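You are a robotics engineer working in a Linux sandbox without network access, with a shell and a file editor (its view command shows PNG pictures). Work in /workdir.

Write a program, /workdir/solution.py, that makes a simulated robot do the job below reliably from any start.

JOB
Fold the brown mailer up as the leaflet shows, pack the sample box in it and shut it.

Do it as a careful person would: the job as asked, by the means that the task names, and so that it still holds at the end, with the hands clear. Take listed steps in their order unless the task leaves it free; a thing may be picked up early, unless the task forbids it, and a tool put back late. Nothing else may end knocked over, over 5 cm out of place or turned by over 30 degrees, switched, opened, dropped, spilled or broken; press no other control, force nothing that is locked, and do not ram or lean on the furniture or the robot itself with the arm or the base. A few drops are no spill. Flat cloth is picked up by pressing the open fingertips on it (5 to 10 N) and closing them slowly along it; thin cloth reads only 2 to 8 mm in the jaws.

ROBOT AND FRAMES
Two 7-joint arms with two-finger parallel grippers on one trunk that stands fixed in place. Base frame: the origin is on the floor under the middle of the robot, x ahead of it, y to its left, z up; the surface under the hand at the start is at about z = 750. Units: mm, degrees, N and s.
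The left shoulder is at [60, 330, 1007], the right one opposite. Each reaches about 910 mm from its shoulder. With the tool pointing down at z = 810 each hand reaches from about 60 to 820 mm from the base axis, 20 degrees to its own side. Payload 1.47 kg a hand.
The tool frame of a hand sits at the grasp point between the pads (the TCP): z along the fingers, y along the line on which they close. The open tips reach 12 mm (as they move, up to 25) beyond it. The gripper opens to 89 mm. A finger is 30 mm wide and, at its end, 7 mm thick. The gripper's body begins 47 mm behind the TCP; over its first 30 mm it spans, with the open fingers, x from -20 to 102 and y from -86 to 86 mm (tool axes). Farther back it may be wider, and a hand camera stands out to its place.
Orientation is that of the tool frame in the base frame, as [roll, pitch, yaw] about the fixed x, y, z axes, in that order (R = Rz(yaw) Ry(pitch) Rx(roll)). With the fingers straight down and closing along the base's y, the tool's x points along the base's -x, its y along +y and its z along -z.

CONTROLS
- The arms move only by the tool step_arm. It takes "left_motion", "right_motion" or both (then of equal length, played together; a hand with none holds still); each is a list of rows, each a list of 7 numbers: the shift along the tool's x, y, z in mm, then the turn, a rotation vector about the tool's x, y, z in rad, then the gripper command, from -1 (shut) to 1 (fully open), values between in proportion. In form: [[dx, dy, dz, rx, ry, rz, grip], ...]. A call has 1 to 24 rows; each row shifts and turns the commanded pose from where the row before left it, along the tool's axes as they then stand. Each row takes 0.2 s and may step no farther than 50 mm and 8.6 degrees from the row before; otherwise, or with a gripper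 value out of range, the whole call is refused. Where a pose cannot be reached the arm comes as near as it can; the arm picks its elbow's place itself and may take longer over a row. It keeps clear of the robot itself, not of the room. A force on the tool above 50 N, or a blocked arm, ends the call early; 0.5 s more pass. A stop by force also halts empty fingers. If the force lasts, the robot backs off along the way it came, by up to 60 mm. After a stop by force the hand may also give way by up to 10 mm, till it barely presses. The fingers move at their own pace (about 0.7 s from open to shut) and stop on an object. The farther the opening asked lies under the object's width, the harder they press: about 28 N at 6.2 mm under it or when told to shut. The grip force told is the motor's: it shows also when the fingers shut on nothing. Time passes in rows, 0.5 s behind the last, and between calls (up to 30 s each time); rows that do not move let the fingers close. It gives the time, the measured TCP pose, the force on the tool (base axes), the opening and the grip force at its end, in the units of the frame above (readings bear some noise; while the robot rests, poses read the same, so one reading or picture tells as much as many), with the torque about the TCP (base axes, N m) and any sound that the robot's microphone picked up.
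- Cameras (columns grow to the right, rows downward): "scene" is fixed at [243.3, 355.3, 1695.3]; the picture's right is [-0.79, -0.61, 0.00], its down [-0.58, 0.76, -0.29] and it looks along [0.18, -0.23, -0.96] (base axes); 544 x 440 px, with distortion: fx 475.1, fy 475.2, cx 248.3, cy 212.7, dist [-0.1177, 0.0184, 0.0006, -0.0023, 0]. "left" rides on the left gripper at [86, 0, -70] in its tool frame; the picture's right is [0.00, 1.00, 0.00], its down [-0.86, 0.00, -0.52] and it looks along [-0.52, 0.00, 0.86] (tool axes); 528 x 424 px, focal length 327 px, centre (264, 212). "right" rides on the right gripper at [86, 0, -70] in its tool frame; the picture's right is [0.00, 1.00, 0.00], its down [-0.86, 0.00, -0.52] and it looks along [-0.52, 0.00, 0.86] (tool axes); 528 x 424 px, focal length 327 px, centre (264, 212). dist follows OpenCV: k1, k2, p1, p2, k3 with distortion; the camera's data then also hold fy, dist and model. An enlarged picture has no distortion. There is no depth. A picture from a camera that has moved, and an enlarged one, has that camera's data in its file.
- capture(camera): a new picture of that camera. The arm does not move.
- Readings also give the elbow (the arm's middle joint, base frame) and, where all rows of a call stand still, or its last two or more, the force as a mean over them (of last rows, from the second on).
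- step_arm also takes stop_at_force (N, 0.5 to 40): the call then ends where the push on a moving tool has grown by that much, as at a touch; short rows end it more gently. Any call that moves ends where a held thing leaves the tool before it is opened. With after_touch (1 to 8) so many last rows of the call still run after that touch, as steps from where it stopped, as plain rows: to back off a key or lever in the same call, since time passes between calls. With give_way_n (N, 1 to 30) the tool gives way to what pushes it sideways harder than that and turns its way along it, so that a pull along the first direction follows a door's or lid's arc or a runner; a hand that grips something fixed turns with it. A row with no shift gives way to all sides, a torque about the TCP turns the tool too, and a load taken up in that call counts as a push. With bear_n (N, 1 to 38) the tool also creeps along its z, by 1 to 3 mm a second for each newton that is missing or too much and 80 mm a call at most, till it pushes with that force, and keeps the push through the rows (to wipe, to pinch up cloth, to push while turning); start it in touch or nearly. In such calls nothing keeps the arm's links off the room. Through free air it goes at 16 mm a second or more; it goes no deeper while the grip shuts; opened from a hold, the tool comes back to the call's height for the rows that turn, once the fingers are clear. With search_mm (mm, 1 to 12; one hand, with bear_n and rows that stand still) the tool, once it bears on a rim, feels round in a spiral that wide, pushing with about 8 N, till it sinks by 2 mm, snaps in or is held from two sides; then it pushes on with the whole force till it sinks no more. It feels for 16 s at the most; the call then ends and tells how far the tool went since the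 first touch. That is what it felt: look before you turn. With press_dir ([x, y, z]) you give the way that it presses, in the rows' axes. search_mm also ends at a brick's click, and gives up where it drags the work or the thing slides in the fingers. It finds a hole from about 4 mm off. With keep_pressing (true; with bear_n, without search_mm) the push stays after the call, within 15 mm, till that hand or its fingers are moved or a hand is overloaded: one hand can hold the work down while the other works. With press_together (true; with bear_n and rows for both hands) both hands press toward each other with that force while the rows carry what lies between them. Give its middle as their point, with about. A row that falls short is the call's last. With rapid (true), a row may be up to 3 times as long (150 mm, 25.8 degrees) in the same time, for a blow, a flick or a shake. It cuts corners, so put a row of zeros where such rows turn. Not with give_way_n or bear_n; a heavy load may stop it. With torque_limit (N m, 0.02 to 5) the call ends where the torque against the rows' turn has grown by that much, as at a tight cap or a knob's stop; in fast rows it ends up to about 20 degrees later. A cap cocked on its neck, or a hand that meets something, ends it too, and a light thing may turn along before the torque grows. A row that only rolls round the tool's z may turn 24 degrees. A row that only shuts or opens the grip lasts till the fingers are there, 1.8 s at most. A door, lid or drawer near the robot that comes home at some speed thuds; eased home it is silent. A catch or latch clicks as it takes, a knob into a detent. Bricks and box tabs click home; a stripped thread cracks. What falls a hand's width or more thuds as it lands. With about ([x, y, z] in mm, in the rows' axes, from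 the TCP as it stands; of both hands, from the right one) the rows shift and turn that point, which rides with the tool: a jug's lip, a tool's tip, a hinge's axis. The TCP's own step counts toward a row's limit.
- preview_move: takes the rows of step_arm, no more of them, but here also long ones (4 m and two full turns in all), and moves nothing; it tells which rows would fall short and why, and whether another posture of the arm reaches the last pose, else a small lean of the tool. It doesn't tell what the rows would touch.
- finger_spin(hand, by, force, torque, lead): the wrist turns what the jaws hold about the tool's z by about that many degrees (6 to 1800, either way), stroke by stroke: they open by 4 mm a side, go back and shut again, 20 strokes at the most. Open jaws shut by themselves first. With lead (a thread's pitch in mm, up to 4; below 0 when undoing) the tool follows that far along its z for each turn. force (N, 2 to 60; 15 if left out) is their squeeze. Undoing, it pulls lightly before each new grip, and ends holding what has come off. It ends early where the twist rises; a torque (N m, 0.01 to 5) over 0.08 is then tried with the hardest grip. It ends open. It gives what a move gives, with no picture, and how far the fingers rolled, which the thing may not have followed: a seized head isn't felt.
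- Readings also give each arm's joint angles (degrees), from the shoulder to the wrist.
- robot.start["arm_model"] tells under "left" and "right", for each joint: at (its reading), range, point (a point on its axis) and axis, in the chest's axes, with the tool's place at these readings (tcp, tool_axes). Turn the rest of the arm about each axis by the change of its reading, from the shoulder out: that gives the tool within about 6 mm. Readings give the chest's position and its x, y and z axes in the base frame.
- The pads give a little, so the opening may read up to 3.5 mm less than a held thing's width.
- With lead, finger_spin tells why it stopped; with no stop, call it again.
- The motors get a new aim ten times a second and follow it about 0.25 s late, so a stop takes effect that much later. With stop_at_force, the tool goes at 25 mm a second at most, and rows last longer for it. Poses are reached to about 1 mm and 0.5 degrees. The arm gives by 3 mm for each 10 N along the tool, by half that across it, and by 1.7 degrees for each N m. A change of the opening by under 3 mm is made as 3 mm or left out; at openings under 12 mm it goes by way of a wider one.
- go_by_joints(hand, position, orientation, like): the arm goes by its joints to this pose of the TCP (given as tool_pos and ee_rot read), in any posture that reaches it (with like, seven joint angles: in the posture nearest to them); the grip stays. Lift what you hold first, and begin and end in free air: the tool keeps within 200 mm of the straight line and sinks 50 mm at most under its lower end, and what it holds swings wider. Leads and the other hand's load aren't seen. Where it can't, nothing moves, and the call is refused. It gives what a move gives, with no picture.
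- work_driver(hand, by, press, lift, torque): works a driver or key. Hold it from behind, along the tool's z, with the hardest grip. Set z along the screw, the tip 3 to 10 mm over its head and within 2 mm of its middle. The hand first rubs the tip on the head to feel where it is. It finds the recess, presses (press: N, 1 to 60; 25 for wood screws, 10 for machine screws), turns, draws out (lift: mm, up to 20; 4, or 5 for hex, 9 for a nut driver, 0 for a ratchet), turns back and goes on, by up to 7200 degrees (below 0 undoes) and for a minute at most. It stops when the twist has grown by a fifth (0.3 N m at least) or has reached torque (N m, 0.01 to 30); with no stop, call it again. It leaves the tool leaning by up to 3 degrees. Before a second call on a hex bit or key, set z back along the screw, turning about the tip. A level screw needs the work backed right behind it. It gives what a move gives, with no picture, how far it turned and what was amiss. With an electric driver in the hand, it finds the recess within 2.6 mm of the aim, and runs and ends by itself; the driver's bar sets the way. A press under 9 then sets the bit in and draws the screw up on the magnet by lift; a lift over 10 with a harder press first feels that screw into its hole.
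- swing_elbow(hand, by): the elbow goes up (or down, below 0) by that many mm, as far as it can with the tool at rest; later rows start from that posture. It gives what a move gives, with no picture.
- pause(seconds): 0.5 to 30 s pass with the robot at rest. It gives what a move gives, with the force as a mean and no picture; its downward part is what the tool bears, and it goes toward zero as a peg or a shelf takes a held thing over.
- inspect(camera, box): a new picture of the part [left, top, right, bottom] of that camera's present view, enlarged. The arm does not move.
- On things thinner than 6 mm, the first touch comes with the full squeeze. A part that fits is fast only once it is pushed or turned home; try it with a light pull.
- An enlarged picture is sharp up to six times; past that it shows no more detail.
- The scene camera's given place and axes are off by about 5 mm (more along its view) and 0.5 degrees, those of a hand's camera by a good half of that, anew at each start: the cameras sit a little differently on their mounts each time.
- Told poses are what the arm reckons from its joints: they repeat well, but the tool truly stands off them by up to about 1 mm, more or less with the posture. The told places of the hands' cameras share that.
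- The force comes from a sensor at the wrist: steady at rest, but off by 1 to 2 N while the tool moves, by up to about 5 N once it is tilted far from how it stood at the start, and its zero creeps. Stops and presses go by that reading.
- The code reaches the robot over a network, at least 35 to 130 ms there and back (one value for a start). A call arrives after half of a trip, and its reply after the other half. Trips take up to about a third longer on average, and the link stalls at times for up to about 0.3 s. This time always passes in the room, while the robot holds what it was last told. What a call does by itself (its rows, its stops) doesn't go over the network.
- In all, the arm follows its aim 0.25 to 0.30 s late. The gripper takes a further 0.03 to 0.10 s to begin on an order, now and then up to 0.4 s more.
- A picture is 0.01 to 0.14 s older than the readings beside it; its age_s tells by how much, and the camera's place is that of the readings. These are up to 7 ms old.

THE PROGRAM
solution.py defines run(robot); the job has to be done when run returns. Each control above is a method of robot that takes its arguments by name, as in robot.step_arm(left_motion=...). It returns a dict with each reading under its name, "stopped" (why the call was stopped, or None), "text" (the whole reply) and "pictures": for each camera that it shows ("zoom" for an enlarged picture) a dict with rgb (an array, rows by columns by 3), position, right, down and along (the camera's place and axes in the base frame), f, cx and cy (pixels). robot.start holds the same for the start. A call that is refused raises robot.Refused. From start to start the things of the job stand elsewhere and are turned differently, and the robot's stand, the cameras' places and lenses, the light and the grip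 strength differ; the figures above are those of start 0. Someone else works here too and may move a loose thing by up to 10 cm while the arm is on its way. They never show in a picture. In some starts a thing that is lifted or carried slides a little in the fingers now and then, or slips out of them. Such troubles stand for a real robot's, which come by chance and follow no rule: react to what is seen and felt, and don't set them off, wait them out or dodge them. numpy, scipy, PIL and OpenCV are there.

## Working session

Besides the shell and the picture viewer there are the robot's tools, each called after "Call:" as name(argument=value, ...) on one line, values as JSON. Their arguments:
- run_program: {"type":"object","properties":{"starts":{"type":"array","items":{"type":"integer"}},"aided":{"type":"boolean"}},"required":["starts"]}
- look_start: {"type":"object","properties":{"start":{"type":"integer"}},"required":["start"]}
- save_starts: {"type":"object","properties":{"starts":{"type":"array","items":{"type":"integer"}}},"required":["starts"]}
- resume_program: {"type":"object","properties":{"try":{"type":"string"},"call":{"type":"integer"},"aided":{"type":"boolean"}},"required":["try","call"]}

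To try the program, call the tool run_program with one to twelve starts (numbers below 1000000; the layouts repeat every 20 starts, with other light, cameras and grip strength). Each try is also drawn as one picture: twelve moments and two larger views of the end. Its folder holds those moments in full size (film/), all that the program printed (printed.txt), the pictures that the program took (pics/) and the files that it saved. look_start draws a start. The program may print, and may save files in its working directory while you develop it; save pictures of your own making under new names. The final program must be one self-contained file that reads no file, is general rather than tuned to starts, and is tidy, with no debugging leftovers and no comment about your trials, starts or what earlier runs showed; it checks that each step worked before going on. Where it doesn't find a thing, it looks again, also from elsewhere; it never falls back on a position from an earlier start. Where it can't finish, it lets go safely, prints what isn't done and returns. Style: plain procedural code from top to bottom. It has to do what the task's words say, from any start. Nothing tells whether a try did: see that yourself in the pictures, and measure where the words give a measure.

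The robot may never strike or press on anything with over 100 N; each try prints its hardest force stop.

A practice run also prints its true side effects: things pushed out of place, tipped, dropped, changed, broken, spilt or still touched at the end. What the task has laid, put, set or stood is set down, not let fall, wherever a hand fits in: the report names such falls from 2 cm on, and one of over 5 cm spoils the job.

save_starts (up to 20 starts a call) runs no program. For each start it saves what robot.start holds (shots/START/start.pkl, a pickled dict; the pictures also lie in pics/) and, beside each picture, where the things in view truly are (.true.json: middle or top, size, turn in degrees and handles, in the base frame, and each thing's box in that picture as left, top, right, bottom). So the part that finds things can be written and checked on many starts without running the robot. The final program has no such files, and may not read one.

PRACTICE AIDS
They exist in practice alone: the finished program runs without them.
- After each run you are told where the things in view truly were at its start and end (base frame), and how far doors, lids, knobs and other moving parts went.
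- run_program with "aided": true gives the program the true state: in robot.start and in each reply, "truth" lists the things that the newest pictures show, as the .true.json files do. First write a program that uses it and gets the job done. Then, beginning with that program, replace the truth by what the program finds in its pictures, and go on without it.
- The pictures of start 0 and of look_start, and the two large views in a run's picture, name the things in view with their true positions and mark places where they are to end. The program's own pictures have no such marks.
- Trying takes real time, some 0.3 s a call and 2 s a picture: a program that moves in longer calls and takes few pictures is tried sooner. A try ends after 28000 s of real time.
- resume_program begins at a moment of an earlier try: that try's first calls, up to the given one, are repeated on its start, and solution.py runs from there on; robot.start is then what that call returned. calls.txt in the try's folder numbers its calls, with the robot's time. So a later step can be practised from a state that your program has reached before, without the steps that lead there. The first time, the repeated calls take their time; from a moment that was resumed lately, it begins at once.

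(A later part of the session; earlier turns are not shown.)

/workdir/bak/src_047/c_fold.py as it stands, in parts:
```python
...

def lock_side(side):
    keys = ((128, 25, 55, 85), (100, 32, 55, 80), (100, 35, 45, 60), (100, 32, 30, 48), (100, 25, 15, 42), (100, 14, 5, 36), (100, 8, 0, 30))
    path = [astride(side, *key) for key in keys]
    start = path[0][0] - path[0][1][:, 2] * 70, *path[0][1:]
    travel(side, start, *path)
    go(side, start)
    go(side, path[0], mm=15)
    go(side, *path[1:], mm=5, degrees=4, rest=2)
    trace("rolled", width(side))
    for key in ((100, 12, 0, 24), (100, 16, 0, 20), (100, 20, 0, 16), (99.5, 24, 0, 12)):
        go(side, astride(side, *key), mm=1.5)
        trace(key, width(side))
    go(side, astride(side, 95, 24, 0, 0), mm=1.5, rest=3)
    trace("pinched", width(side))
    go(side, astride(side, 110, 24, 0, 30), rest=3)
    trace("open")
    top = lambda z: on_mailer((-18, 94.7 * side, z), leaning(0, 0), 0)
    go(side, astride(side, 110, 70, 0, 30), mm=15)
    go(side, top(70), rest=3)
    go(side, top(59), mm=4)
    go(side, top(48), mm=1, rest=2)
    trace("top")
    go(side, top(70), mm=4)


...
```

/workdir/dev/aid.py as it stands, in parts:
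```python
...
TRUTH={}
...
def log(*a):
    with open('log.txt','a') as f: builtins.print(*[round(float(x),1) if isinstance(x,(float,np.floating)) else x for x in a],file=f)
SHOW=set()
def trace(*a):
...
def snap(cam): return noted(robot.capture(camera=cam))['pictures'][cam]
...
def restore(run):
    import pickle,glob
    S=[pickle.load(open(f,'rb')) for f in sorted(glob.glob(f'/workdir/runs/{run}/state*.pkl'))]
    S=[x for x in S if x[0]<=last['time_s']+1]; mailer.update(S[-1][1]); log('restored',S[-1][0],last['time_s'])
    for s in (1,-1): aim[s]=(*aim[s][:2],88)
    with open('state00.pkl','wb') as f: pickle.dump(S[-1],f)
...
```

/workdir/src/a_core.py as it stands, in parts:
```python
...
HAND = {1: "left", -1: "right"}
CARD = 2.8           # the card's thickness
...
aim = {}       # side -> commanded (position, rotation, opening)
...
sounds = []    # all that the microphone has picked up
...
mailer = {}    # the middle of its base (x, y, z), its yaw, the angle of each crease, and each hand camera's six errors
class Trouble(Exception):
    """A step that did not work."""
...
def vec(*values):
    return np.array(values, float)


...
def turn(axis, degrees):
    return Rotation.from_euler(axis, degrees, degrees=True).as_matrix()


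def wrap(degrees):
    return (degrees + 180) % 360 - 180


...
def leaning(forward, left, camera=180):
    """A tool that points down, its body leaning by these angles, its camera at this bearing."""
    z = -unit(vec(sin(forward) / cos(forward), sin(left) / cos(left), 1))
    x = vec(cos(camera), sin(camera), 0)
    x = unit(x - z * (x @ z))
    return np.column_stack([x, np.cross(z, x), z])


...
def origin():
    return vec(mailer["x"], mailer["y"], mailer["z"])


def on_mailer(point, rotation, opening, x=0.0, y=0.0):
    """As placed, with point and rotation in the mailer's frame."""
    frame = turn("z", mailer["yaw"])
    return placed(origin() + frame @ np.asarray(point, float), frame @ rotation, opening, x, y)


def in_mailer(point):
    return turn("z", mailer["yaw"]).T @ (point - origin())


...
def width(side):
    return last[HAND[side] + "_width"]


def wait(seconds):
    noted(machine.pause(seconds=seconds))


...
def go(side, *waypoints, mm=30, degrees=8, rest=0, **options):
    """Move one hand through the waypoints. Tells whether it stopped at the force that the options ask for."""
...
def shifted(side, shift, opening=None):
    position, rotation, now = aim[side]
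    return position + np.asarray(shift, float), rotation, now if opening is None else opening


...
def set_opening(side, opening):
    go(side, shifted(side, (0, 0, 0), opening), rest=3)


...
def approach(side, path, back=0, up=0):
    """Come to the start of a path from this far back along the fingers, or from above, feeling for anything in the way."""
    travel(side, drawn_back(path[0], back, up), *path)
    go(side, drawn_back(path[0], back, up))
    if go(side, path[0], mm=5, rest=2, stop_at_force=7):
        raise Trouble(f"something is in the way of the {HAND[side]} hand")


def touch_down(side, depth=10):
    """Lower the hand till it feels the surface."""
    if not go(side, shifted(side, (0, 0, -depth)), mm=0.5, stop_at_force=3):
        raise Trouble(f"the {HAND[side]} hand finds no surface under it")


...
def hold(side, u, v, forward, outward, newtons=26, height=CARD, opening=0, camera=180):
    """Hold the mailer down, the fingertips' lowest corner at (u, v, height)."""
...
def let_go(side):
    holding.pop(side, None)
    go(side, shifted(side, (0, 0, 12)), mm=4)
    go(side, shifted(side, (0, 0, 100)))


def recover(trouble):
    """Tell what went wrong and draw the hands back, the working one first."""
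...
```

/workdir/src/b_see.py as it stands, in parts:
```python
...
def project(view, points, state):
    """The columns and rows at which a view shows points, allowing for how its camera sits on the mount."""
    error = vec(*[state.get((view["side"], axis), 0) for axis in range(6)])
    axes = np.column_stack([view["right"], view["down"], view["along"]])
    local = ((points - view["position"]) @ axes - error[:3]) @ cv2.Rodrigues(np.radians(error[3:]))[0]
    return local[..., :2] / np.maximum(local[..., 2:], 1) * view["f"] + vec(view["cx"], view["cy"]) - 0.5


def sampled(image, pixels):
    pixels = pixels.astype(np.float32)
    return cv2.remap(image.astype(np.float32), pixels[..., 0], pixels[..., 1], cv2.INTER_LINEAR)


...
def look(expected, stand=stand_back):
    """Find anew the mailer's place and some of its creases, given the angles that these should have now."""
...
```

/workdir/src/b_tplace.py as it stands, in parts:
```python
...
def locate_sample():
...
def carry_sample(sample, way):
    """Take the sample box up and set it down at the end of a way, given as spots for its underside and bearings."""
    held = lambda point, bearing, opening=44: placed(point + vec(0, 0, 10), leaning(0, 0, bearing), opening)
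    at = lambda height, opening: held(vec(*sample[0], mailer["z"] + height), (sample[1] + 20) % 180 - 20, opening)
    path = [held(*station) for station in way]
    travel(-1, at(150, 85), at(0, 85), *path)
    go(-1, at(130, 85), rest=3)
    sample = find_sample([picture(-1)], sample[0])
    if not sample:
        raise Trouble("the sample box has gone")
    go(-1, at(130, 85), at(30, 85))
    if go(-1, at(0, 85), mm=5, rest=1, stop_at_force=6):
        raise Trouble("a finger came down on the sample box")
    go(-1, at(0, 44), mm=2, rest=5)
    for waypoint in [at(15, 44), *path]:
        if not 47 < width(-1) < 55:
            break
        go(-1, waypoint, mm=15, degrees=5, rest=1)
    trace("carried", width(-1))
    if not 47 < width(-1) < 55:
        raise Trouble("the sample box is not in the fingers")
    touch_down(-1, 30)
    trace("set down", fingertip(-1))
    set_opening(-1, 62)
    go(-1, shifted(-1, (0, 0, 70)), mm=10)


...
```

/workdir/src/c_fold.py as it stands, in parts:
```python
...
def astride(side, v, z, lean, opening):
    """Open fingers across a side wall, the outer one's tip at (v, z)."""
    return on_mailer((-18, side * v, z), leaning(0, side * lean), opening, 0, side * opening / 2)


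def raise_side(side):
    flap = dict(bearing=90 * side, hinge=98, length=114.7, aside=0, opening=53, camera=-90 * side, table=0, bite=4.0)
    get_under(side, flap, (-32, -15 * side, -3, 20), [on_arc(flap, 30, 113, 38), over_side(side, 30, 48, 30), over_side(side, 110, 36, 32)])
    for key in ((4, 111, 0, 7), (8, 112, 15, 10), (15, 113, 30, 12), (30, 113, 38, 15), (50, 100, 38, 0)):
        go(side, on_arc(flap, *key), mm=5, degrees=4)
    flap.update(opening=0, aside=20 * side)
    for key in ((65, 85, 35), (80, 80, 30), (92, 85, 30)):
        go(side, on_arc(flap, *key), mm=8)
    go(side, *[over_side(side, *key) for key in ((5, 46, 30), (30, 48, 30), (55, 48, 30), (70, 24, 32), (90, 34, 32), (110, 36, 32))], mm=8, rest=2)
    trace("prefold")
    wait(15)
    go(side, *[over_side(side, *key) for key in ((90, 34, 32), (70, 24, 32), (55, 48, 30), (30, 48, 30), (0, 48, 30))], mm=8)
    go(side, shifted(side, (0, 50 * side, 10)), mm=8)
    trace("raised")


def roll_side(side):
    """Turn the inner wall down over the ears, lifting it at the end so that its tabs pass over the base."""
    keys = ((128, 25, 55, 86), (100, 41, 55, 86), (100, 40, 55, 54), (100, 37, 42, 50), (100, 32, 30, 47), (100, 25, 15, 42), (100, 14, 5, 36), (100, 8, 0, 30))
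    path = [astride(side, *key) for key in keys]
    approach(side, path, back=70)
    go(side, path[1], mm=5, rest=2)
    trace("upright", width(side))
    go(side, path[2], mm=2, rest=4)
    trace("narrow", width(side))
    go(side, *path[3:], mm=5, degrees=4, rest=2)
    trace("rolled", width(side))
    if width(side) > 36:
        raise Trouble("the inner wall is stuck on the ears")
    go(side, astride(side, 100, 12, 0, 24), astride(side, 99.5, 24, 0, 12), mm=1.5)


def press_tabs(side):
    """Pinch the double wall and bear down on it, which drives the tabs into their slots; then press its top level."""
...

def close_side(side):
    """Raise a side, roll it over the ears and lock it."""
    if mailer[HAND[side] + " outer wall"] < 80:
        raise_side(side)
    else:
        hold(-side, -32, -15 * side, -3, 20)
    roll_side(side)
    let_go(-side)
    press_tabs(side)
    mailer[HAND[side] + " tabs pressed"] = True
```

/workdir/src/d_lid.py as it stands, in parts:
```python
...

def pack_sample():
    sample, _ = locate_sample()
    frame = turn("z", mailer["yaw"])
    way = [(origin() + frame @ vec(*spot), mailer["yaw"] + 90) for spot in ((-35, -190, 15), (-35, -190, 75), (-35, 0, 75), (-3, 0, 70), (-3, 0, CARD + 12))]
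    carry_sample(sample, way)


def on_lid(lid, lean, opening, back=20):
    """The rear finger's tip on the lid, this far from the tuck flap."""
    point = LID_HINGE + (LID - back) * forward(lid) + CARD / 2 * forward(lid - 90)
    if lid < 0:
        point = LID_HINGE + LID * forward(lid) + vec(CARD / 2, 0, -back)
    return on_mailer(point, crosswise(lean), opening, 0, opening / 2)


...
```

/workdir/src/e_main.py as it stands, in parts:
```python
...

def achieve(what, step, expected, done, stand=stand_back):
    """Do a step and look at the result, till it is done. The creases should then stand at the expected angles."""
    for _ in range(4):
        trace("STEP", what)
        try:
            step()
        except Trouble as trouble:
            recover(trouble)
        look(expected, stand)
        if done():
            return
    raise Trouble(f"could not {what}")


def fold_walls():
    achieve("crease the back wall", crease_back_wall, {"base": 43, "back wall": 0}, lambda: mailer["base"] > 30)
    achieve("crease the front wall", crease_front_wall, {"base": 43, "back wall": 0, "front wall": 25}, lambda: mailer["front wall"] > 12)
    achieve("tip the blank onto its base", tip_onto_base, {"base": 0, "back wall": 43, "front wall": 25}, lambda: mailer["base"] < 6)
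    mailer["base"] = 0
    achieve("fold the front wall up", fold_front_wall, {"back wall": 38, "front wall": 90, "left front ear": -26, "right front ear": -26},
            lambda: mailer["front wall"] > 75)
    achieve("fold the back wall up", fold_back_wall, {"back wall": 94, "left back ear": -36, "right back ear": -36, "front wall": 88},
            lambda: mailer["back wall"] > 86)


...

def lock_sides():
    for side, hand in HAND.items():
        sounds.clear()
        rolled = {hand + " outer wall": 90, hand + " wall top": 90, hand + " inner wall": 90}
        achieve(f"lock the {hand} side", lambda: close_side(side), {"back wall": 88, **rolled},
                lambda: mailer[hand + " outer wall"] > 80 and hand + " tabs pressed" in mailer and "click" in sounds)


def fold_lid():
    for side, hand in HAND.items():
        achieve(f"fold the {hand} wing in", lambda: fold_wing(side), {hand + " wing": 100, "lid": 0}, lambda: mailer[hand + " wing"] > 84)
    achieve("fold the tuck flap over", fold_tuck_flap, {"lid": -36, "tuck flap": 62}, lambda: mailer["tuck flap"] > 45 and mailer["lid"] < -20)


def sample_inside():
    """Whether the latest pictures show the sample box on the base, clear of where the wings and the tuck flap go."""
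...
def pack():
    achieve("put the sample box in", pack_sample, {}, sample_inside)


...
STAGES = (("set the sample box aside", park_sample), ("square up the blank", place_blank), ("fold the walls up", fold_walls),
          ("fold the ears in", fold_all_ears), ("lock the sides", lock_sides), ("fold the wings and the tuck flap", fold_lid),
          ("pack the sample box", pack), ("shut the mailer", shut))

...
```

View /tmp/v.png

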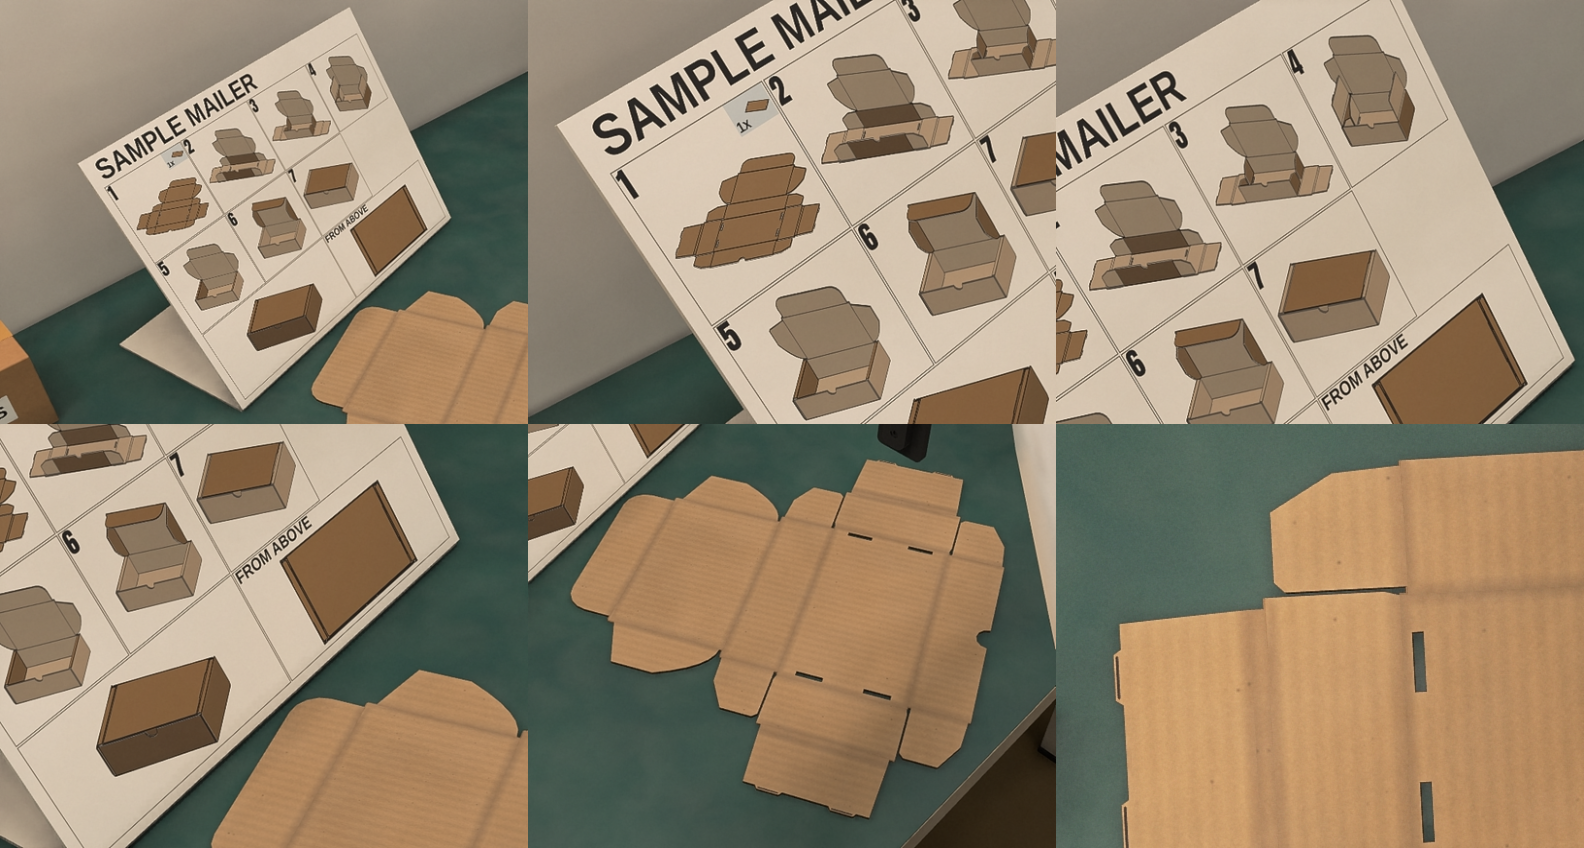

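```bash
cd /workdir && cp -r src bak/src_079 && python - <<'E'
p='src/c_fold.py'; s=open(p).read()
s=s.replace('''def raise_side(side):
''','''def raise_side(side):
    """Raise a side wall and bend its inner wall over; let go, it stays half way up."""
''')
s=s.replace('''    go(side, shifted(side, (0, 50 * side, 10)), mm=8)
    trace("raised")
''','''    go(side, shifted(side, (0, 50 * side, 10)), mm=8)
    trace("raised")
    let_go(-side)
''')
s=s.replace('''    path = [astride(side, *key) for key in keys]
    approach(side, path, back=70)
''','''    path = [astride(side, *key) for key in keys]
    hold(-side, -32, -15 * side, -3, 20)
    approach(side, path, back=70)
''')
s=s.replace('''astride(side, 99.5, 24, 0, 12), mm=1.5)
''','''astride(side, 99.5, 24, 0, 12), mm=1.5)
    let_go(-side)
''')
s=s[:s.index('def close_side')]+'''def lock_side(side):
    roll_side(side)
    press_tabs(side)
    mailer[HAND[side] + " tabs pressed"] = True
'''
open(p,'w').write(s)
p='src/e_main.py'; s=open(p).read()
old=s[s.index('def lock_sides'):s.index('def fold_lid')]
new='''def raise_sides():
    for side, hand in HAND.items():
        raised = {hand + " outer wall": 51, hand + " wall top": 43, hand + " inner wall": 17}
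        achieve(f"raise the {hand} side", lambda: raise_side(side), {"back wall": 88, **raised}, lambda: mailer[hand + " outer wall"] > 35)


def lock_sides():
    for side, hand in HAND.items():
        sounds.clear()
        rolled = {hand + " outer wall": 90, hand + " wall top": 90, hand + " inner wall": 90}
        achieve(f"lock the {hand} side", lambda: lock_side(side), {"back wall": 88, **rolled},
                lambda: mailer[hand + " outer wall"] > 80 and hand + " tabs pressed" in mailer and "click" in sounds)


'''
s=s.replace(old,new)
s=s.replace('''          ("fold the ears in", fold_all_ears), ("lock the sides", lock_sides), ("fold the wings and the tuck flap", fold_lid),
          ("pack the sample box", pack), ("shut the mailer", shut))''','''          ("fold the ears in", fold_all_ears), ("raise the sides", raise_sides), ("lock the sides", lock_sides),
          ("fold the wings and the tuck flap", fold_lid), ("pack the sample box", pack), ("shut the mailer", shut))''')
open(p,'w').write(s)
E
dev/at 079_start87; grep -n "look\|STEP" runs/079_start87/log.txt | cut -c1-60 | sed -n 16,26p
dev/mk <<'E'
restore('079_start87')
raise_sides(); lock_sides()
E
```

```text
/workdir/runs/079_start87 01:43 02:78 04:140 05:162 06:177 07:217 08:248 09:285 10:323 11:354 12:421 13:487 14:515 15:544 16:572 17:603 18:652
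42:691s look10 443 d0.9,-0.3,0.7,-0.4 F=87 B=87 lFE=96/98 lB
43:691s STEP set the walls upright d1,-0,1,-0|lFE=98 lBE=94 
46:745s look11 462 d0.5,-0.5,0.7,-0.4 F=90 B=88 lFE=96/98 lB
47:745s STEP lock the left side d1,-1,1,-0|lFE=98 lBE=94 rFE
63:896s look12 466 d0.4,-1.0,-0.3,-0.8 F=90 B=88 lO=89/90 lW
64:896s STEP lock the right side d0,-1,-0,-1|lO=90 lW=87 lI=
79:1042s look13 463 d0.3,-0.5,-0.3,-0.5 F=90 B=90 lO=89/90 l
80:1042s STEP fold the left wing in d0,-0,-0,-0|lO=90 lW=87 
82:1119s look14 469 d-0.0,-0.1,-0.3,-0.4 F=90 B=90 lO=89/90 
83:1119s STEP fold the right wing in d-0,-0,-0,-0|Lid=-2 lO=
85:1198s look15 481 d0.9,0.1,-0.3,-0.6 F=90 B=90 lO=89/90 lW
```

Call:
resume_program(try="079_start87", call=354, aided=true)

```text
start 87: the program ran to its end; ended at 1083 s after 161 calls; force stops 0; side effects: none; picture: runs/080_start87/film.png
truly, at the start (base frame, mm): brown mailer middle [503.0, 19.0, 751.0], turned -44.0 degrees; sample box middle [392.0, -195.0, 763.0], turned -42.0 degrees; brown mailer inside top [506.0, 22.0, 753.0], turned -44.0 degrees; brown mailer left back ear middle [475.0, 161.0, 751.0], turned to 0.0 degrees (shut 90.0, open 0.0); brown mailer left wall top middle [393.0, 128.0, 751.0], turned to 0.0 degrees (shut 90.0, open 0.0); brown mailer left outer wall middle [414.0, 107.0, 751.0], turned to -0.0 degrees (shut 90.0, open 0.0); brown mailer left inner wall middle [372.0, 148.0, 751.0], turned to 0.0 degrees (shut 90.0, open 0.0); brown mailer left lid wing middle [544.0, 212.0, 751.0], turned to 0.0 degrees (shut 90.0, open 0.0); brown mailer left front ear middle [361.0, 45.0, 751.0], turned to -0.0 degrees (shut 90.0, open 0.0); brown mailer back wall middle [562.0, 79.0, 751.0], turned to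 -0.0 degrees (shut 90.0, open 0.0); brown mailer lid middle [619.0, 137.0, 751.0], turned to -0.0 degrees (shut 90.0, open 0.0); brown mailer right front ear middle [532.0, -123.0, 751.0], turned to -0.0 degrees (shut 90.0, open 0.0); brown mailer front wall middle [445.0, -40.0, 751.0], turned to 0.0 degrees (shut 90.0, open 0.0); brown mailer tuck flap middle [673.0, 192.0, 751.0], turned to -0.0 degrees (shut 90.0, open 0.0); brown mailer right outer wall middle [593.0, -68.0, 751.0], turned to -0.0 degrees (shut 90.0, open 0.0); brown mailer right wall top middle [614.0, -89.0, 751.0], turned to 0.0 degrees (shut 90.0, open 0.0)
truly, at the end (base frame, mm): brown mailer middle [439.0, -1.0, 751.0], turned -88.0 degrees; sample box middle [400.0, -415.0, 763.0], turned -90.0 degrees; brown mailer inside top [443.0, -1.0, 753.0], turned -88.0 degrees; brown mailer left lid wing middle [493.0, 107.0, 861.0], turned to 0.1 degrees (shut 90.0, open 0.0); brown mailer right lid wing middle [501.0, -106.0, 861.0], turned to 0.1 degrees (shut 90.0, open 0.0); brown mailer tuck flap middle [497.0, 1.0, 937.0], turned to -0.0 degrees (shut 90.0, open 0.0); brown mailer left wall top middle [436.0, 94.0, 805.0], turned to 87.3 degrees (shut 90.0, open 0.0); brown mailer right wall top middle [443.0, -97.0, 805.0], turned to 88.8 degrees (shut 90.0, open 0.0); brown mailer lid middle [497.0, 1.0, 859.0], turned to 0.5 degrees (shut 90.0, open 0.0); brown mailer left outer wall middle [436.0, 97.0, 778.0], turned to 89.5 degrees (shut 90.0, open 0.0); brown mailer right outer wall middle [443.0, -100.0, 778.0], turned to 89.5 degrees (shut 90.0, open 0.0); brown mailer left inner wall middle [436.0, 90.0, 779.0], turned to 91.9 degrees (shut 90.0, open 0.0); brown mailer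 right inner wall middle [443.0, -93.0, 779.0], turned to 90.5 degrees (shut 90.0, open 0.0); brown mailer front wall middle [383.0, -4.0, 778.0], turned to 90.7 degrees (shut 90.0, open 0.0); brown mailer back wall middle [496.0, 1.0, 778.0], turned to 89.4 degrees (shut 90.0, open 0.0)
truly, parts that move: brown mailer left back ear turns from 90 (shut) to 0 (open) degrees: 0 at the start, -61 to 158.9 on the way, 89.5 at the end; brown mailer left wall top turns from 90 (shut) to 0 (open) degrees: 0 at the start, -0.8 to 98.7 on the way, 87.3 at the end; brown mailer left outer wall turns from 90 (shut) to 0 (open) degrees: -0 at the start, -0 to 90.6 on the way, 89.5 at the end; brown mailer left inner wall turns from 90 (shut) to 0 (open) degrees: 0 at the start, 0 to 109.1 on the way, 91.9 at the end; brown mailer left lid wing turns from 90 (shut) to 0 (open) degrees: 0 at the start, 0 to 0.4 on the way, 0.1 at the end; brown mailer left front ear turns from 90 (shut) to 0 (open) degrees: -0 at the start, -63.2 to 164.1 on the way, 89.6 at the end; brown mailer back wall turns from 90 (shut) to 0 (open) degrees: -0 at the start, -0 to 156.7 on the way, 89.4 at the end; brown mailer lid turns from 90 (shut) to 0 (open) degrees: -0 at the start, -4.3 to 6.7 on the way, 0.5 at the end
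```

```bash
cd /workdir && cat $(ls -d runs/* | tail -1)/log.txt | sed 's/[lr][FB]E=[-0-9/]* \?//g' | cut -c1-170
```

```text
restored 744.7 744.7
745s STEP raise the left side d1,-1,1,-0||L-0.3,-0.7,1.5
776s push -0.4 d1,-1,-0,-0|F=91 B=88 |L-0.2,7.9,1.9 R-1.1,-0.9,23.8
779s under d1,-1,-0,-0|F=91 B=88 lO=2 lW=2 lI=2 |L0.3,6.7,0.4 R-1.1,-1.1,23.9
795s prefold d1,-1,-0,-0|F=91 B=88 lO=91 lW=92 lI=10 |L0.1,-0.3,3.1 R-0.9,-0.9,23.7
  ! stopped in row 10 (left hand): the held thing left the tool; the commanded pose is now the measured one
822s raised d1,-1,-0,-0|F=91 B=88 lO=52 lW=54 lI=2 |L-0.4,-0.8,1.0 R-1.3,-0.8,23.4
837s look01 456 d0.3,-0.8,-0.3,-0.3 F=90 B=88 lO=51/52 lW=42/54 lI=17/2 
837s STEP raise the right side d0,-1,-0,-0|lO=52 lW=54 lI=2 |L-0.3,-0.6,1.6
868s push 0.3 d0,-1,-0,-0|F=91 B=88 lO=52 lW=54 lI=2 |L-1.5,0.6,24.0 R-0.6,-5.6,1.5
871s under d0,-1,-0,-0|F=91 B=88 lO=52 lW=54 lI=2 rO=2 rW=2 rI=2 |L-1.5,0.8,24.0 R-1.2,-5.3,0.4
888s prefold d0,-1,-0,-0|F=91 B=88 lO=52 lI=2 rO=91 rW=95 rI=10 |L-1.2,0.4,23.8 R0.3,-0.2,2.1
  ! stopped in row 9 (right hand): the held thing left the tool; the commanded pose is now the measured one
916s raised d1,-1,-0,-0|F=91 B=88 lO=52 lW=54 lI=1 rW=56 rI=2 |L-1.5,0.5,24.3
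930s look02 456 d0.9,-0.7,-0.3,-0.5 F=90 B=88 lO=51/52 lW=42/54 lI=17/1 rO=50/52 rW=48/56 rI=14/2 
930s STEP lock the left side d1,-1,-0,-0|lO=52 lW=54 lI=1 rO=52 rW=56 rI=2 |L-0.3,-0.9,1.5
957s upright 85.9 d1,-1,-0,-0|F=91 B=88 lO=88 lW=54 lI=1 rO=52 rI=2 |L-0.4,0.5,1.2 R-0.9,-0.4,23.5
960s narrow 54.3 d1,-1,-0,-0|F=91 B=88 lO=87 lW=54 lI=1 rO=52 rI=2 |L0.1,0.5,1.7 R-1.0,-0.4,23.5
964s rolled 29.3 d1,-1,-0,-0|F=91 B=88 lO=90 lW=99 lI=57 rO=52 rI=2 |L-0.1,0.3,2.6 R-0.9,-0.1,23.3
  ! stopped in row 3 (left hand): the held thing left the tool; the commanded pose is now the measured one
977s pinched 9.1 d1,-2,1,1|F=91 B=87 lO=90 lW=71 lI=109 rI=1 |
   ~ heard: click, click
981s pushed d1,-2,-0,1|F=91 B=87 lO=90 lW=80 lI=101 rI=1 |L-7.0,8.4,29.1
983s open d2,-2,-0,1|F=91 B=88 lO=90 lW=80 lI=99 rI=1 |
990s top d2,-2,-0,1|F=91 B=88 lO=90 lW=88 lI=92 rI=1 |L-4.6,3.5,20.4
1003s look03 463 d0.9,-0.8,-0.3,-0.2 F=90 B=88 lO=89/90 lW=90/87 lI=90/92 rO=50/51 rW=48/56 rI=14/1 
1003s STEP lock the right side d1,-1,-0,-0|lO=90 lW=87 lI=92 rO=51 rW=56 rI=1 |L-0.1,-0.7,1.2
1031s upright 88.2 d1,-1,-0,-0|F=91 B=88 lO=90 lW=87 lI=92 rO=87 rW=56 rI=1 |L-0.4,0.3,23.5 R-0.8,-1.1,-0.3
1034s narrow 54.7 d1,-1,-0,-0|F=91 B=88 lO=90 lW=87 lI=92 rO=89 rW=56 rI=1 |L-0.4,0.3,23.5 R-0.4,-1.1,-0.1
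  ! stopped in row 17 (right hand): the held thing left the tool; the commanded pose is now the measured one
1045s rolled 30.0 d1,-1,-0,-0|F=91 B=88 lO=90 lW=87 lI=92 rO=90 rW=99 rI=56 |L-0.9,0.9,24.5 R0.8,-2.8,3.3
1057s pinched 9.1 d1,0,1,-0|F=91 B=88 lW=87 lI=92 rO=90 rW=72 rI=108 |L-0.2,-0.6,0.6
   ~ heard: click, click
1061s pushed d1,0,-0,-0|F=91 B=89 lW=87 lI=92 rO=90 rW=81 rI=100 |L-0.2,-0.6,0.6 R-5.5,-7.2,23.7
1063s open d1,0,-0,-0|F=91 B=89 lW=87 lI=92 rO=90 rW=81 rI=98 |L-0.2,-0.6,0.5 R-0.5,0.7,0.3
1070s top d1,0,-0,-0|F=91 lW=87 lI=92 rO=90 rW=90 rI=90 |R-5.7,-3.7,20.0
1083s look04 466 d0.2,-0.1,-0.3,-0.5 F=90 B=90 lO=89/90 lW=90/87 lI=90/92 rO=89/90 rW=90/89 rI=90/90 
```

```bash
cd /workdir && cp -r src bak/src_080 && python - <<'E'
p='src/d_lid.py'; s=open(p).read()
old=s[s.index('def pack_sample'):s.index('def on_lid')]
new='''def shows_sample(point):
    """Whether all the latest pictures show the sample box's colours at a point of the mailer's frame."""
    spot = origin() + turn("z", mailer["yaw"]) @ point
    return all(sampled(view["blue"] | view["white"], project(view, spot[None, None], mailer)) > 0.5 for view in seen)


def take_off_wall(u):
    """Take up a sample box that has slipped and leans on the right wall, and lay it flat on the table."""
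    slope = 1 if shows_sample((u, -125, 45)) else -1    # 1 if its low end is outside
    trace("on the wall", u, slope)
    held = lambda v, z, lean=0, opening=44: on_mailer((u, v, z), leaning(0, lean * slope, -90 * slope), opening)
    v = -95 - 12 * slope
    path = [held(v, 59, 0, 85), held(v, 130), held(-280, 130), held(-280, 65, 45)]
    approach(-1, path, up=70)
    go(-1, held(v, 59), mm=2, rest=5)
    go(-1, *path[1:], mm=15, degrees=5)
    touch_down(-1, 65)
    set_opening(-1, 70)
    go(-1, shifted(-1, (0, 0, 70)), mm=10)


def pack_sample():
    on_wall = [u for u in range(-60, 50, 2) if shows_sample((u, -95, 70))]
    trace("wall", on_wall)
    if len(on_wall) > 10:
        take_off_wall((on_wall[0] + on_wall[-1]) / 2)
    sample, _ = locate_sample()
    frame = turn("z", mailer["yaw"])
    way = [(origin() + frame @ vec(*spot), mailer["yaw"] + 90) for spot in ((-20, -190, 15), (-20, -190, 75), (-20, 0, 75), (-3, 0, 70), (-3, 0, CARD + 12))]
    carry_sample(sample, way)


'''
open(p,'w').write(s.replace(old,new))
E
cat > dev/drop.py <<'E'
restore('079_start87'); SHOW.add('Lid')
g=globals(); _go=g['go']
def where():
    t=TRUTH['sample box']; return in_mailer(vec(*t['centre'])),wrap(t['yaw']-mailer['yaw']),t['tilt']
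def go2(side,*w,**k):
    q=in_mailer(w[0][0])
    if VS and side==-1 and 47<width(-1)<55 and abs(q[1])<5 and abs(q[0]+20)<3:
        V=VS.pop(0)
        _go(-1,(w[0][0]+turn('z',mailer['yaw'])@vec(0,V,0),*w[0][1:]),mm=15); set_opening(-1,60); wait(1); snap('right')
        log('dropped',V,*where()); raise Trouble('dropped')
    return _go(side,*w,**k)
g['go']=go2
look({})
for n in range(len(VS)+3):
    try: pack_sample()
    except Trouble as t: recover(t)
    look({}); log('now',*where(),sample_inside())
    if not VS and sample_inside(): break
E
(echo "VS=[-140,-120,-102,-85,-65,-48]"; cat dev/drop.py) | dev/mk
```

```text
(no output)
```

Call:
resume_program(try="079_start87", call=572, aided=true)

```text
start 87: the program ran to its end; ended at 1796 s after 304 calls; force stops 0; side effects: sample box was let fall 4 cm into its place; picture: runs/081_start87/film.png
truly, at the start (base frame, mm): brown mailer middle [503.0, 19.0, 751.0], turned -44.0 degrees; sample box middle [392.0, -195.0, 763.0], turned -42.0 degrees; brown mailer inside top [506.0, 22.0, 753.0], turned -44.0 degrees; brown mailer left back ear middle [475.0, 161.0, 751.0], turned to 0.0 degrees (shut 90.0, open 0.0); brown mailer left wall top middle [393.0, 128.0, 751.0], turned to 0.0 degrees (shut 90.0, open 0.0); brown mailer left outer wall middle [414.0, 107.0, 751.0], turned to -0.0 degrees (shut 90.0, open 0.0); brown mailer left inner wall middle [372.0, 148.0, 751.0], turned to 0.0 degrees (shut 90.0, open 0.0); brown mailer left lid wing middle [544.0, 212.0, 751.0], turned to 0.0 degrees (shut 90.0, open 0.0); brown mailer left front ear middle [361.0, 45.0, 751.0], turned to -0.0 degrees (shut 90.0, open 0.0); brown mailer back wall middle [562.0, 79.0, 751.0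], turned to -0.0 degrees (shut 90.0, open 0.0); brown mailer lid middle [619.0, 137.0, 751.0], turned to -0.0 degrees (shut 90.0, open 0.0); brown mailer right front ear middle [532.0, -123.0, 751.0], turned to -0.0 degrees (shut 90.0, open 0.0); brown mailer front wall middle [445.0, -40.0, 751.0], turned to 0.0 degrees (shut 90.0, open 0.0); brown mailer tuck flap middle [673.0, 192.0, 751.0], turned to -0.0 degrees (shut 90.0, open 0.0); brown mailer right outer wall middle [593.0, -68.0, 751.0], turned to -0.0 degrees (shut 90.0, open 0.0); brown mailer right wall top middle [614.0, -89.0, 751.0], turned to 0.0 degrees (shut 90.0, open 0.0)
truly, at the end (base frame, mm): brown mailer middle [442.0, 0.0, 751.0], turned -87.0 degrees; sample box middle [423.0, -38.0, 790.0], turned -87.0 degrees; brown mailer inside top [446.0, 0.0, 753.0], turned -87.0 degrees; brown mailer left lid wing middle [513.0, 90.0, 861.0], turned to 94.8 degrees (shut 90.0, open 0.0); brown mailer right lid wing middle [523.0, -80.0, 861.0], turned to 97.3 degrees (shut 90.0, open 0.0); brown mailer left wall top middle [436.0, 95.0, 805.0], turned to 87.1 degrees (shut 90.0, open 0.0); brown mailer right wall top middle [447.0, -95.0, 805.0], turned to 87.9 degrees (shut 90.0, open 0.0); brown mailer tuck flap middle [556.0, 7.0, 912.0], turned to 62.1 degrees (shut 90.0, open 0.0); brown mailer left outer wall middle [436.0, 99.0, 778.0], turned to 89.5 degrees (shut 90.0, open 0.0); brown mailer right outer wall middle [447.0, -98.0, 778.0], turned to 89.5 degrees (shut 90.0, open 0.0); brown mailer left inner wall middle [437.0, 91.0, 779.0], turned to 92.1 degrees (shut 90.0, open 0.0); brown mailer right inner wall middle [447.0, -91.0, 779.0], turned to 91.3 degrees (shut 90.0,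 open 0.0); brown mailer lid middle [532.0, 5.0, 848.0], turned to -37.0 degrees (shut 90.0, open 0.0); brown mailer front wall middle [385.0, -3.0, 778.0], turned to 90.1 degrees (shut 90.0, open 0.0); brown mailer back wall middle [498.0, 3.0, 778.0], turned to 89.5 degrees (shut 90.0, open 0.0)
truly, parts that move: brown mailer left back ear turns from 90 (shut) to 0 (open) degrees: 0 at the start, 0 to 94.6 on the way, 89.5 at the end; brown mailer left wall top turns from 90 (shut) to 0 (open) degrees: 0 at the start, -0.7 to 98.7 on the way, 87.1 at the end; brown mailer left outer wall turns from 90 (shut) to 0 (open) degrees: -0 at the start, -0 to 90.5 on the way, 89.5 at the end; brown mailer left inner wall turns from 90 (shut) to 0 (open) degrees: 0 at the start, 0 to 107.9 on the way, 92.1 at the end; brown mailer left lid wing turns from 90 (shut) to 0 (open) degrees: 0 at the start, 0 to 158.8 on the way, 94.8 at the end; brown mailer left front ear turns from 90 (shut) to 0 (open) degrees: -0 at the start, -0 to 97.9 on the way, 89.5 at the end; brown mailer back wall turns from 90 (shut) to 0 (open) degrees: -0 at the start, -0 to 89.9 on the way, 89.5 at the end; brown mailer lid turns from 90 (shut) to 0 (open) degrees: -0 at the start, -63.8 to 0.5 on the way, -37 at the end
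Trouble: dropped
Trouble: the sample box is not in the fingers
Trouble: dropped
Trouble: dropped
Trouble: dropped
Trouble: dropped
Trouble: dropped
Trouble: the sample box has gone
```

```bash
cd /workdir && cat $(ls -d runs/* | tail -1)/log.txt | sed 's/ d-\?[0-9]*,[^|]*|/ /; s/F=.*//' | cut -c1-170
```

```text
restored 1258.3 1258.3
1259s look01 502 d0.3,-0.7,-0.3,-0.9 
1259s wall [] Lid=-37|L0.2,-0.8,1.1
1265s samples [(238.29920196533203, array([ 402.1, -415.9]), 93.1798300743103)] Lid=-37|
1271s samples [(220.0, array([ 398., -418.]), 90.0)] Lid=-37|
dropped -140 [ -19.9 -141.8   41.7] -90.9 35
1288s recover dropped Lid=-37|
1299s look02 450 d0.2,-1.0,-0.3,-0.8 
1299s samples [(274.21751403808594, array([ 436.7, -131.8]), 80.53767395019531)] Lid=-37|L0.4,-0.8,1.1
now [ -19.7 -142.2   41.7] -90.8 35 False
1299s wall [-46, -44, -42, -40, -38, -36, -34, -32, -30, -28, -26, -24, -22, -20, -18, -16, -14, -12, -10, -8, -6, -4, -2, 0, 2, 4, 6, 8] Lid=-37|L0.4,-0.8,1.1
1299s on the wall -19.0 1 Lid=-37|L0.4,-0.8,1.1
1360s samples [(236.93521118164062, array([ 436. , -315.9]), 93.01278734207153)] Lid=-36|
1366s samples [(231.4209213256836, array([ 433. , -318.1]), 93.1798300743103)] Lid=-36|
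  ! stopped in row 4 (right hand): the held thing left the tool; the commanded pose is now the measured one
1377s carried 44.5 Lid=-36|
1377s recover the sample box is not in the fingers Lid=-36|
1388s look03 480 d1.1,-1.0,-0.3,0.1 
1388s samples [] Lid=-36|L0.3,-0.7,1.2
now [ -20.3 -186.2   12.7] -89.9 0 False
1388s wall [] Lid=-36|L0.3,-0.7,1.2
1393s samples [(234.97100830078125, array([ 427.1, -186.4]), 93.1798300743103)] Lid=-36|R-0.3,0.7,0.4
1399s samples [(231.79771423339844, array([ 425.6, -191.3]), 93.57633447647095)] Lid=-36|
dropped -120 [ -20.1 -123.1   48.7] -89.9 48
1413s recover dropped Lid=-36|
1424s look04 445 d1.2,-0.3,-0.3,0.1 
1424s samples [(286.2615203857422, array([ 441.8, -108. ]), 79.3803482055664)] Lid=-36|L0.2,-0.5,1.3
now [ -20.  -123.4   48.7] -89.9 48 False
1424s wall [-46, -44, -42, -40, -38, -36, -34, -32, -30, -28, -26, -24, -22, -20, -18, -16, -14, -12, -10, -8, -6, -4, -2, 0, 2, 4, 6, 8, 10, 12] Lid=-36|L0.2,-0.5,1.3
1424s on the wall -17.0 1 Lid=-36|L0.2,-0.5,1.3
1484s samples [(236.83879852294922, array([ 437.8, -297.7]), 94.39870548248291)] Lid=-36|
1489s samples [(232.29673767089844, array([ 434.9, -300.9]), 93.57633447647095)] Lid=-36|
dropped -102 [ -19.7 -117.4   52.7] -89.9 57
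1505s recover dropped Lid=-36|
1516s look05 450 d1.2,-0.2,-0.3,0.1 
1516s samples [] Lid=-36|L0.2,-0.3,1.7
now [ -19.8 -117.3   52.7] -89.9 57 False
1516s wall [-46, -44, -42, -40, -38, -36, -34, -32, -30, -28, -26, -24, -22, -20, -18, -16, -14, -12, -10, -8, -6, -4, -2, 0, 2, 8] Lid=-36|L0.2,-0.3,1.7
1516s on the wall -19.0 1 Lid=-36|L0.2,-0.3,1.7
1572s samples [(236.93521881103516, array([ 435.8, -286.4]), 93.01278734207153)] Lid=-36|
1578s samples [(228.0, array([ 432., -290.]), 90.0)] Lid=-36|
dropped -85 [-18.5 -72.3  52.7] -89.9 49
1594s recover dropped Lid=-36|
1604s look06 475 d0.8,-0.2,-0.3,-0.0 
1604s samples [] Lid=-36|L0.5,-0.2,1.3
now [-19.  -72.2  52.7] -90.0 49 False
1604s wall [-44, -42, -40, -38, -36, -34, -32, -30, -28, -26, -24, -22, -20, -18, -16, -14, -12, -10, -8, -6, -4, -2, 0, 2, 4, 6, 8, 10, 12] Lid=-36|L0.5,-0.2,1.3
1604s on the wall -16.0 -1 Lid=-36|L0.5,-0.2,1.3
1657s samples [(235.61166381835938, array([ 437.5, -270. ]), 94.39870548248291)] Lid=-37|L0.6,0.3,0.5
1662s samples [(232.0865707397461, array([ 435.3, -274. ]), 93.1798300743103)] Lid=-37|L0.6,0.1,0.6
dropped -65 [-20.  -53.2  44.7] -90.0 34
1679s recover dropped Lid=-37|
1690s look07 472 d0.0,-0.5,-0.3,-0.3 
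1690s samples [] Lid=-37|L0.5,-0.3,1.7
now [-22.1 -53.3  44.7] -90.3 34 False
1690s wall [-48, -46, -44, -40, -38, -36, -34, -32, -30, -28, -26, -24, -22, -20, -18, -16, -14, -12, -10, -8, -6, -4, -2, 0, 2, 4, 6] Lid=-37|L0.5,-0.3,1.7
1690s on the wall -21.0 -1 Lid=-37|L0.5,-0.3,1.7
1743s samples [(235.18480682373047, array([ 434.3, -250.1]), 94.76364183425903)] Lid=-37|
1748s samples [(232.40032958984375, array([ 432.1, -254. ]), 94.23639488220215)] Lid=-37|R-0.1,0.9,-0.1
dropped -48 [-20.2 -37.4  39.7] -90.3 28
1764s recover dropped Lid=-37|
1775s look08 479 d0.4,-0.6,-0.3,-0.6 
1775s samples [] Lid=-37|L0.6,-0.4,1.8
now [-21.  -37.3  39.7] -90.6 28 False
1775s samples [] Lid=-37|L0.6,-0.4,1.8
1775s wall [] Lid=-37|L0.6,-0.4,1.8
1780s samples [(253.69912719726562, array([439.1, -28.8]), 98.97262573242188)] Lid=-37|R-0.5,0.7,0.0
1786s samples [] Lid=-37|
1786s recover the sample box has gone Lid=-37|
1796s look09 475 d0.4,-0.6,-0.3,-0.7 
1796s samples [(245.00527954101562, array([437.6, -27.8]), 97.76516628265381)] Lid=-37|L0.4,-0.2,1.5
now [-21.  -37.3  39.7] -90.7 28 True
1796s samples [(245.00527954101562, array([437.6, -27.8]), 97.76516628265381)] Lid=-37|L0.4,-0.2,1.5
```

```bash
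cd /workdir && python - <<'E'
p='src/d_lid.py'; s=open(p).read()
old=s[s.index('def shows_sample'):s.index('def on_lid')]
new='''def shows_sample(point):
    """Whether all the latest pictures show the sample box's colours at a point of the mailer's frame."""
    spot = origin() + turn("z", mailer["yaw"]) @ point
    return all(sampled(view["blue"] | view["white"], project(view, spot[None, None], mailer)) > 0.5 for view in seen)


def sample_on_wall():
    """Where the sample box stands out above the right wall, if it has slipped and leans there."""
    spots = [(u, v) for u in range(-60, 50, 3) for v in range(-112, -59, 3) if shows_sample((u, v, 66))]
    trace("wall", len(spots))
    return np.mean(spots, axis=0) if len(spots) > 30 else None


def take_off_wall(u, v):
    """Pinch the leaning sample box above the wall and lay it flat on the table."""
    slope = 1 if shows_sample((u, -125, 45)) else -1    # 1 if its low end is outside
    trace("on the wall", u, v, slope)
    held = lambda v, z, lean=0, opening=44: on_mailer((u, v, z), leaning(0, lean * slope, -90 * slope), opening)
    path = [held(v, 59, 0, 76), held(v, 130), held(-280, 130), held(-280, 65, 42)]
    approach(-1, path, up=70)
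    go(-1, held(v, 59), mm=2, rest=5)
    go(-1, *path[1:], mm=15, degrees=5)
    touch_down(-1, 65)
    set_opening(-1, 70)
    go(-1, shifted(-1, (0, 0, 70)), mm=10)


def pack_sample():
    on_wall = sample_on_wall()
    if on_wall is not None:
        take_off_wall(*on_wall)
    sample, _ = locate_sample()
    over_wall = ((-20, -190, 15), (-20, -190, 75), (-20, -70, 75), (-3, -40, 75), (-3, 0, 70))
    outside = abs(in_mailer(vec(*sample[0], 0))[1]) > 90
    spots = [*(over_wall if outside else ()), (-3, 0, CARD + 12)]
    carry_sample(sample, [(origin() + turn("z", mailer["yaw"]) @ spot, mailer["yaw"] + 90) for spot in spots])


'''
open(p,'w').write(s.replace(old,new))
p='src/b_tplace.py'; s=open(p).read()
s=s.replace('''    go(-1, at(130, 85), at(30, 85))
    if go(-1, at(0, 85), mm=5, rest=1, stop_at_force=6):''','''    go(-1, at(130, 85), at(60, 68), rest=2)
    if go(-1, at(0, 68), mm=5, rest=1, stop_at_force=6):''')
open(p,'w').write(s)
p='src/e_main.py'; s=open(p).read()
old=s[s.index('def achieve'):s.index('def fold_walls')]
new='''def achieve(what, step, expected, done, stand=stand_back, in_full=False):
    """Do a step and look at the result, till it is done. The creases should then stand at the expected angles.

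    With in_full, a step that was broken off is done again, however the result looks.
    """
    for _ in range(4):
        trace("STEP", what)
        counts = True
        try:
            step()
        except Trouble as trouble:
            recover(trouble)
            counts = not in_full
        look(expected, stand)
        if counts and done():
            return
    raise Trouble(f"could not {what}")


'''
s=s.replace(old,new)
s=s.replace('''lambda: mailer[hand + " outer wall"] > 80 and hand + " tabs pressed" in mailer and "click" in sounds)''','''lambda: mailer[hand + " outer wall"] > 80 and "click" in sounds, in_full=True)''')
s=s.replace('''pack_sample, {}, sample_inside)''','''pack_sample, {}, sample_inside, in_full=True)''')
s=s.replace('''    if not sample:
        return False
    u, v''','''    if not sample or sample_on_wall() is not None:
        return False
    u, v''')
open(p,'w').write(s)
p='src/c_fold.py'; s=open(p).read()
s=s.replace('''    mailer[HAND[side] + " tabs pressed"] = True
''','')
open(p,'w').write(s)
E
cat > dev/drop.py <<'E'
restore('079_start87'); SHOW.add('Lid')
g=globals(); _go=g['go']
def where():
    t=TRUTH['sample box']; return in_mailer(vec(*t['centre'])),wrap(t['yaw']-mailer['yaw']),t['tilt']
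def go2(side,*w,**k):
    q=in_mailer(w[0][0]); p=in_mailer(aim[side][0])
    if VS and side==-1 and 47<width(-1)<55 and aim[-1][2]==44 and p[1]<VS[0]<=q[1] and 100<p[2]<112:
        V=VS.pop(0)
        _go(-1,(aim[side][0]+(w[0][0]-aim[side][0])*(V-p[1])/(q[1]-p[1]),*w[0][1:]),mm=15); set_opening(-1,60); wait(1); snap('right')
        log('dropped',V,*where()); raise Trouble('dropped')
    return _go(side,*w,**k)
g['go']=go2
look({})
for n in range(len(VS)+3):
    ok=True
    try: pack_sample()
    except Trouble as t: recover(t); ok=False
    look({}); log('now',*where(),sample_inside())
    if not VS and ok and sample_inside(): break
E
(echo "VS=[-148,-95,-56,-45,-20]"; cat dev/drop.py) | dev/mk
```

```text
(no output)
```

Call:
resume_program(try="079_start87", call=572, aided=true)

```text
start 87: the program ran to its end; ended at 1682 s after 258 calls; force stops 0; side effects: pk sample was dropped, not set down; sample box was let fall 7 cm into its place; picture: runs/082_start87/film.png
truly, at the start (base frame, mm): brown mailer middle [503.0, 19.0, 751.0], turned -44.0 degrees; sample box middle [392.0, -195.0, 763.0], turned -42.0 degrees; brown mailer inside top [506.0, 22.0, 753.0], turned -44.0 degrees; brown mailer left back ear middle [475.0, 161.0, 751.0], turned to 0.0 degrees (shut 90.0, open 0.0); brown mailer left wall top middle [393.0, 128.0, 751.0], turned to 0.0 degrees (shut 90.0, open 0.0); brown mailer left outer wall middle [414.0, 107.0, 751.0], turned to -0.0 degrees (shut 90.0, open 0.0); brown mailer left inner wall middle [372.0, 148.0, 751.0], turned to 0.0 degrees (shut 90.0, open 0.0); brown mailer left lid wing middle [544.0, 212.0, 751.0], turned to 0.0 degrees (shut 90.0, open 0.0); brown mailer left front ear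 middle [361.0, 45.0, 751.0], turned to -0.0 degrees (shut 90.0, open 0.0); brown mailer back wall middle [562.0, 79.0, 751.0], turned to -0.0 degrees (shut 90.0, open 0.0); brown mailer lid middle [619.0, 137.0, 751.0], turned to -0.0 degrees (shut 90.0, open 0.0); brown mailer right front ear middle [532.0, -123.0, 751.0], turned to -0.0 degrees (shut 90.0, open 0.0); brown mailer front wall middle [445.0, -40.0, 751.0], turned to 0.0 degrees (shut 90.0, open 0.0); brown mailer tuck flap middle [673.0, 192.0, 751.0], turned to -0.0 degrees (shut 90.0, open 0.0); brown mailer right outer wall middle [593.0, -68.0, 751.0], turned to -0.0 degrees (shut 90.0, open 0.0); brown mailer right wall top middle [614.0, -89.0, 751.0], turned to 0.0 degrees (shut 90.0, open 0.0)
truly, at the end (base frame, mm): brown mailer middle [441.0, -2.0, 751.0], turned -86.0 degrees; sample box middle [432.0, -35.0, 766.0], turned -86.0 degrees; brown mailer inside top [445.0, -2.0, 753.0], turned -86.0 degrees; brown mailer left lid wing middle [510.0, 88.0, 861.0], turned to 94.8 degrees (shut 90.0, open 0.0); brown mailer right lid wing middle [521.0, -82.0, 861.0], turned to 97.5 degrees (shut 90.0, open 0.0); brown mailer left wall top middle [435.0, 93.0, 805.0], turned to 87.1 degrees (shut 90.0, open 0.0); brown mailer right wall top middle [446.0, -97.0, 805.0], turned to 87.9 degrees (shut 90.0, open 0.0); brown mailer tuck flap middle [552.0, 5.0, 913.0], turned to 62.1 degrees (shut 90.0, open 0.0); brown mailer left outer wall middle [434.0, 96.0, 778.0], turned to 89.5 degrees (shut 90.0, open 0.0); brown mailer right outer wall middle [447.0, -100.0, 778.0], turned to 89.5 degrees (shut 90.0, open 0.0); brown mailer left inner wall middle [435.0, 89.0, 779.0], turned to 92.1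 degrees (shut 90.0, open 0.0); brown mailer right inner wall middle [446.0, -93.0, 779.0], turned to 91.4 degrees (shut 90.0, open 0.0); brown mailer lid middle [530.0, 4.0, 849.0], turned to -36.2 degrees (shut 90.0, open 0.0); brown mailer front wall middle [384.0, -5.0, 778.0], turned to 90.4 degrees (shut 90.0, open 0.0); brown mailer back wall middle [497.0, 1.0, 778.0], turned to 89.6 degrees (shut 90.0, open 0.0)
truly, parts that move: brown mailer left back ear turns from 90 (shut) to 0 (open) degrees: 0 at the start, 0 to 0 on the way, 0 at the end; brown mailer left wall top turns from 90 (shut) to 0 (open) degrees: 0 at the start, 0 to 87.1 on the way, 87.1 at the end; brown mailer left outer wall turns from 90 (shut) to 0 (open) degrees: -0 at the start, -0 to 89.5 on the way, 89.5 at the end; brown mailer left inner wall turns from 90 (shut) to 0 (open) degrees: 0 at the start, 0 to 92.1 on the way, 92.1 at the end; brown mailer left lid wing turns from 90 (shut) to 0 (open) degrees: 0 at the start, 0 to 94.8 on the way, 94.8 at the end; brown mailer left front ear turns from 90 (shut) to 0 (open) degrees: -0 at the start, -0 to -0 on the way, -0 at the end; brown mailer back wall turns from 90 (shut) to 0 (open) degrees: -0 at the start, -0 to 89.8 on the way, 89.6 at the end; brown mailer lid turns from 90 (shut) to 0 (open) degrees: -0 at the start, -37.9 to -0 on the way, -36.2 at the end
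Trouble: dropped
Trouble: dropped
Trouble: dropped
Trouble: dropped
Trouble: a finger came down on the sample box
Trouble: a finger came down on the sample box
Trouble: a finger came down on the sample box
Trouble: a finger came down on the sample box
```

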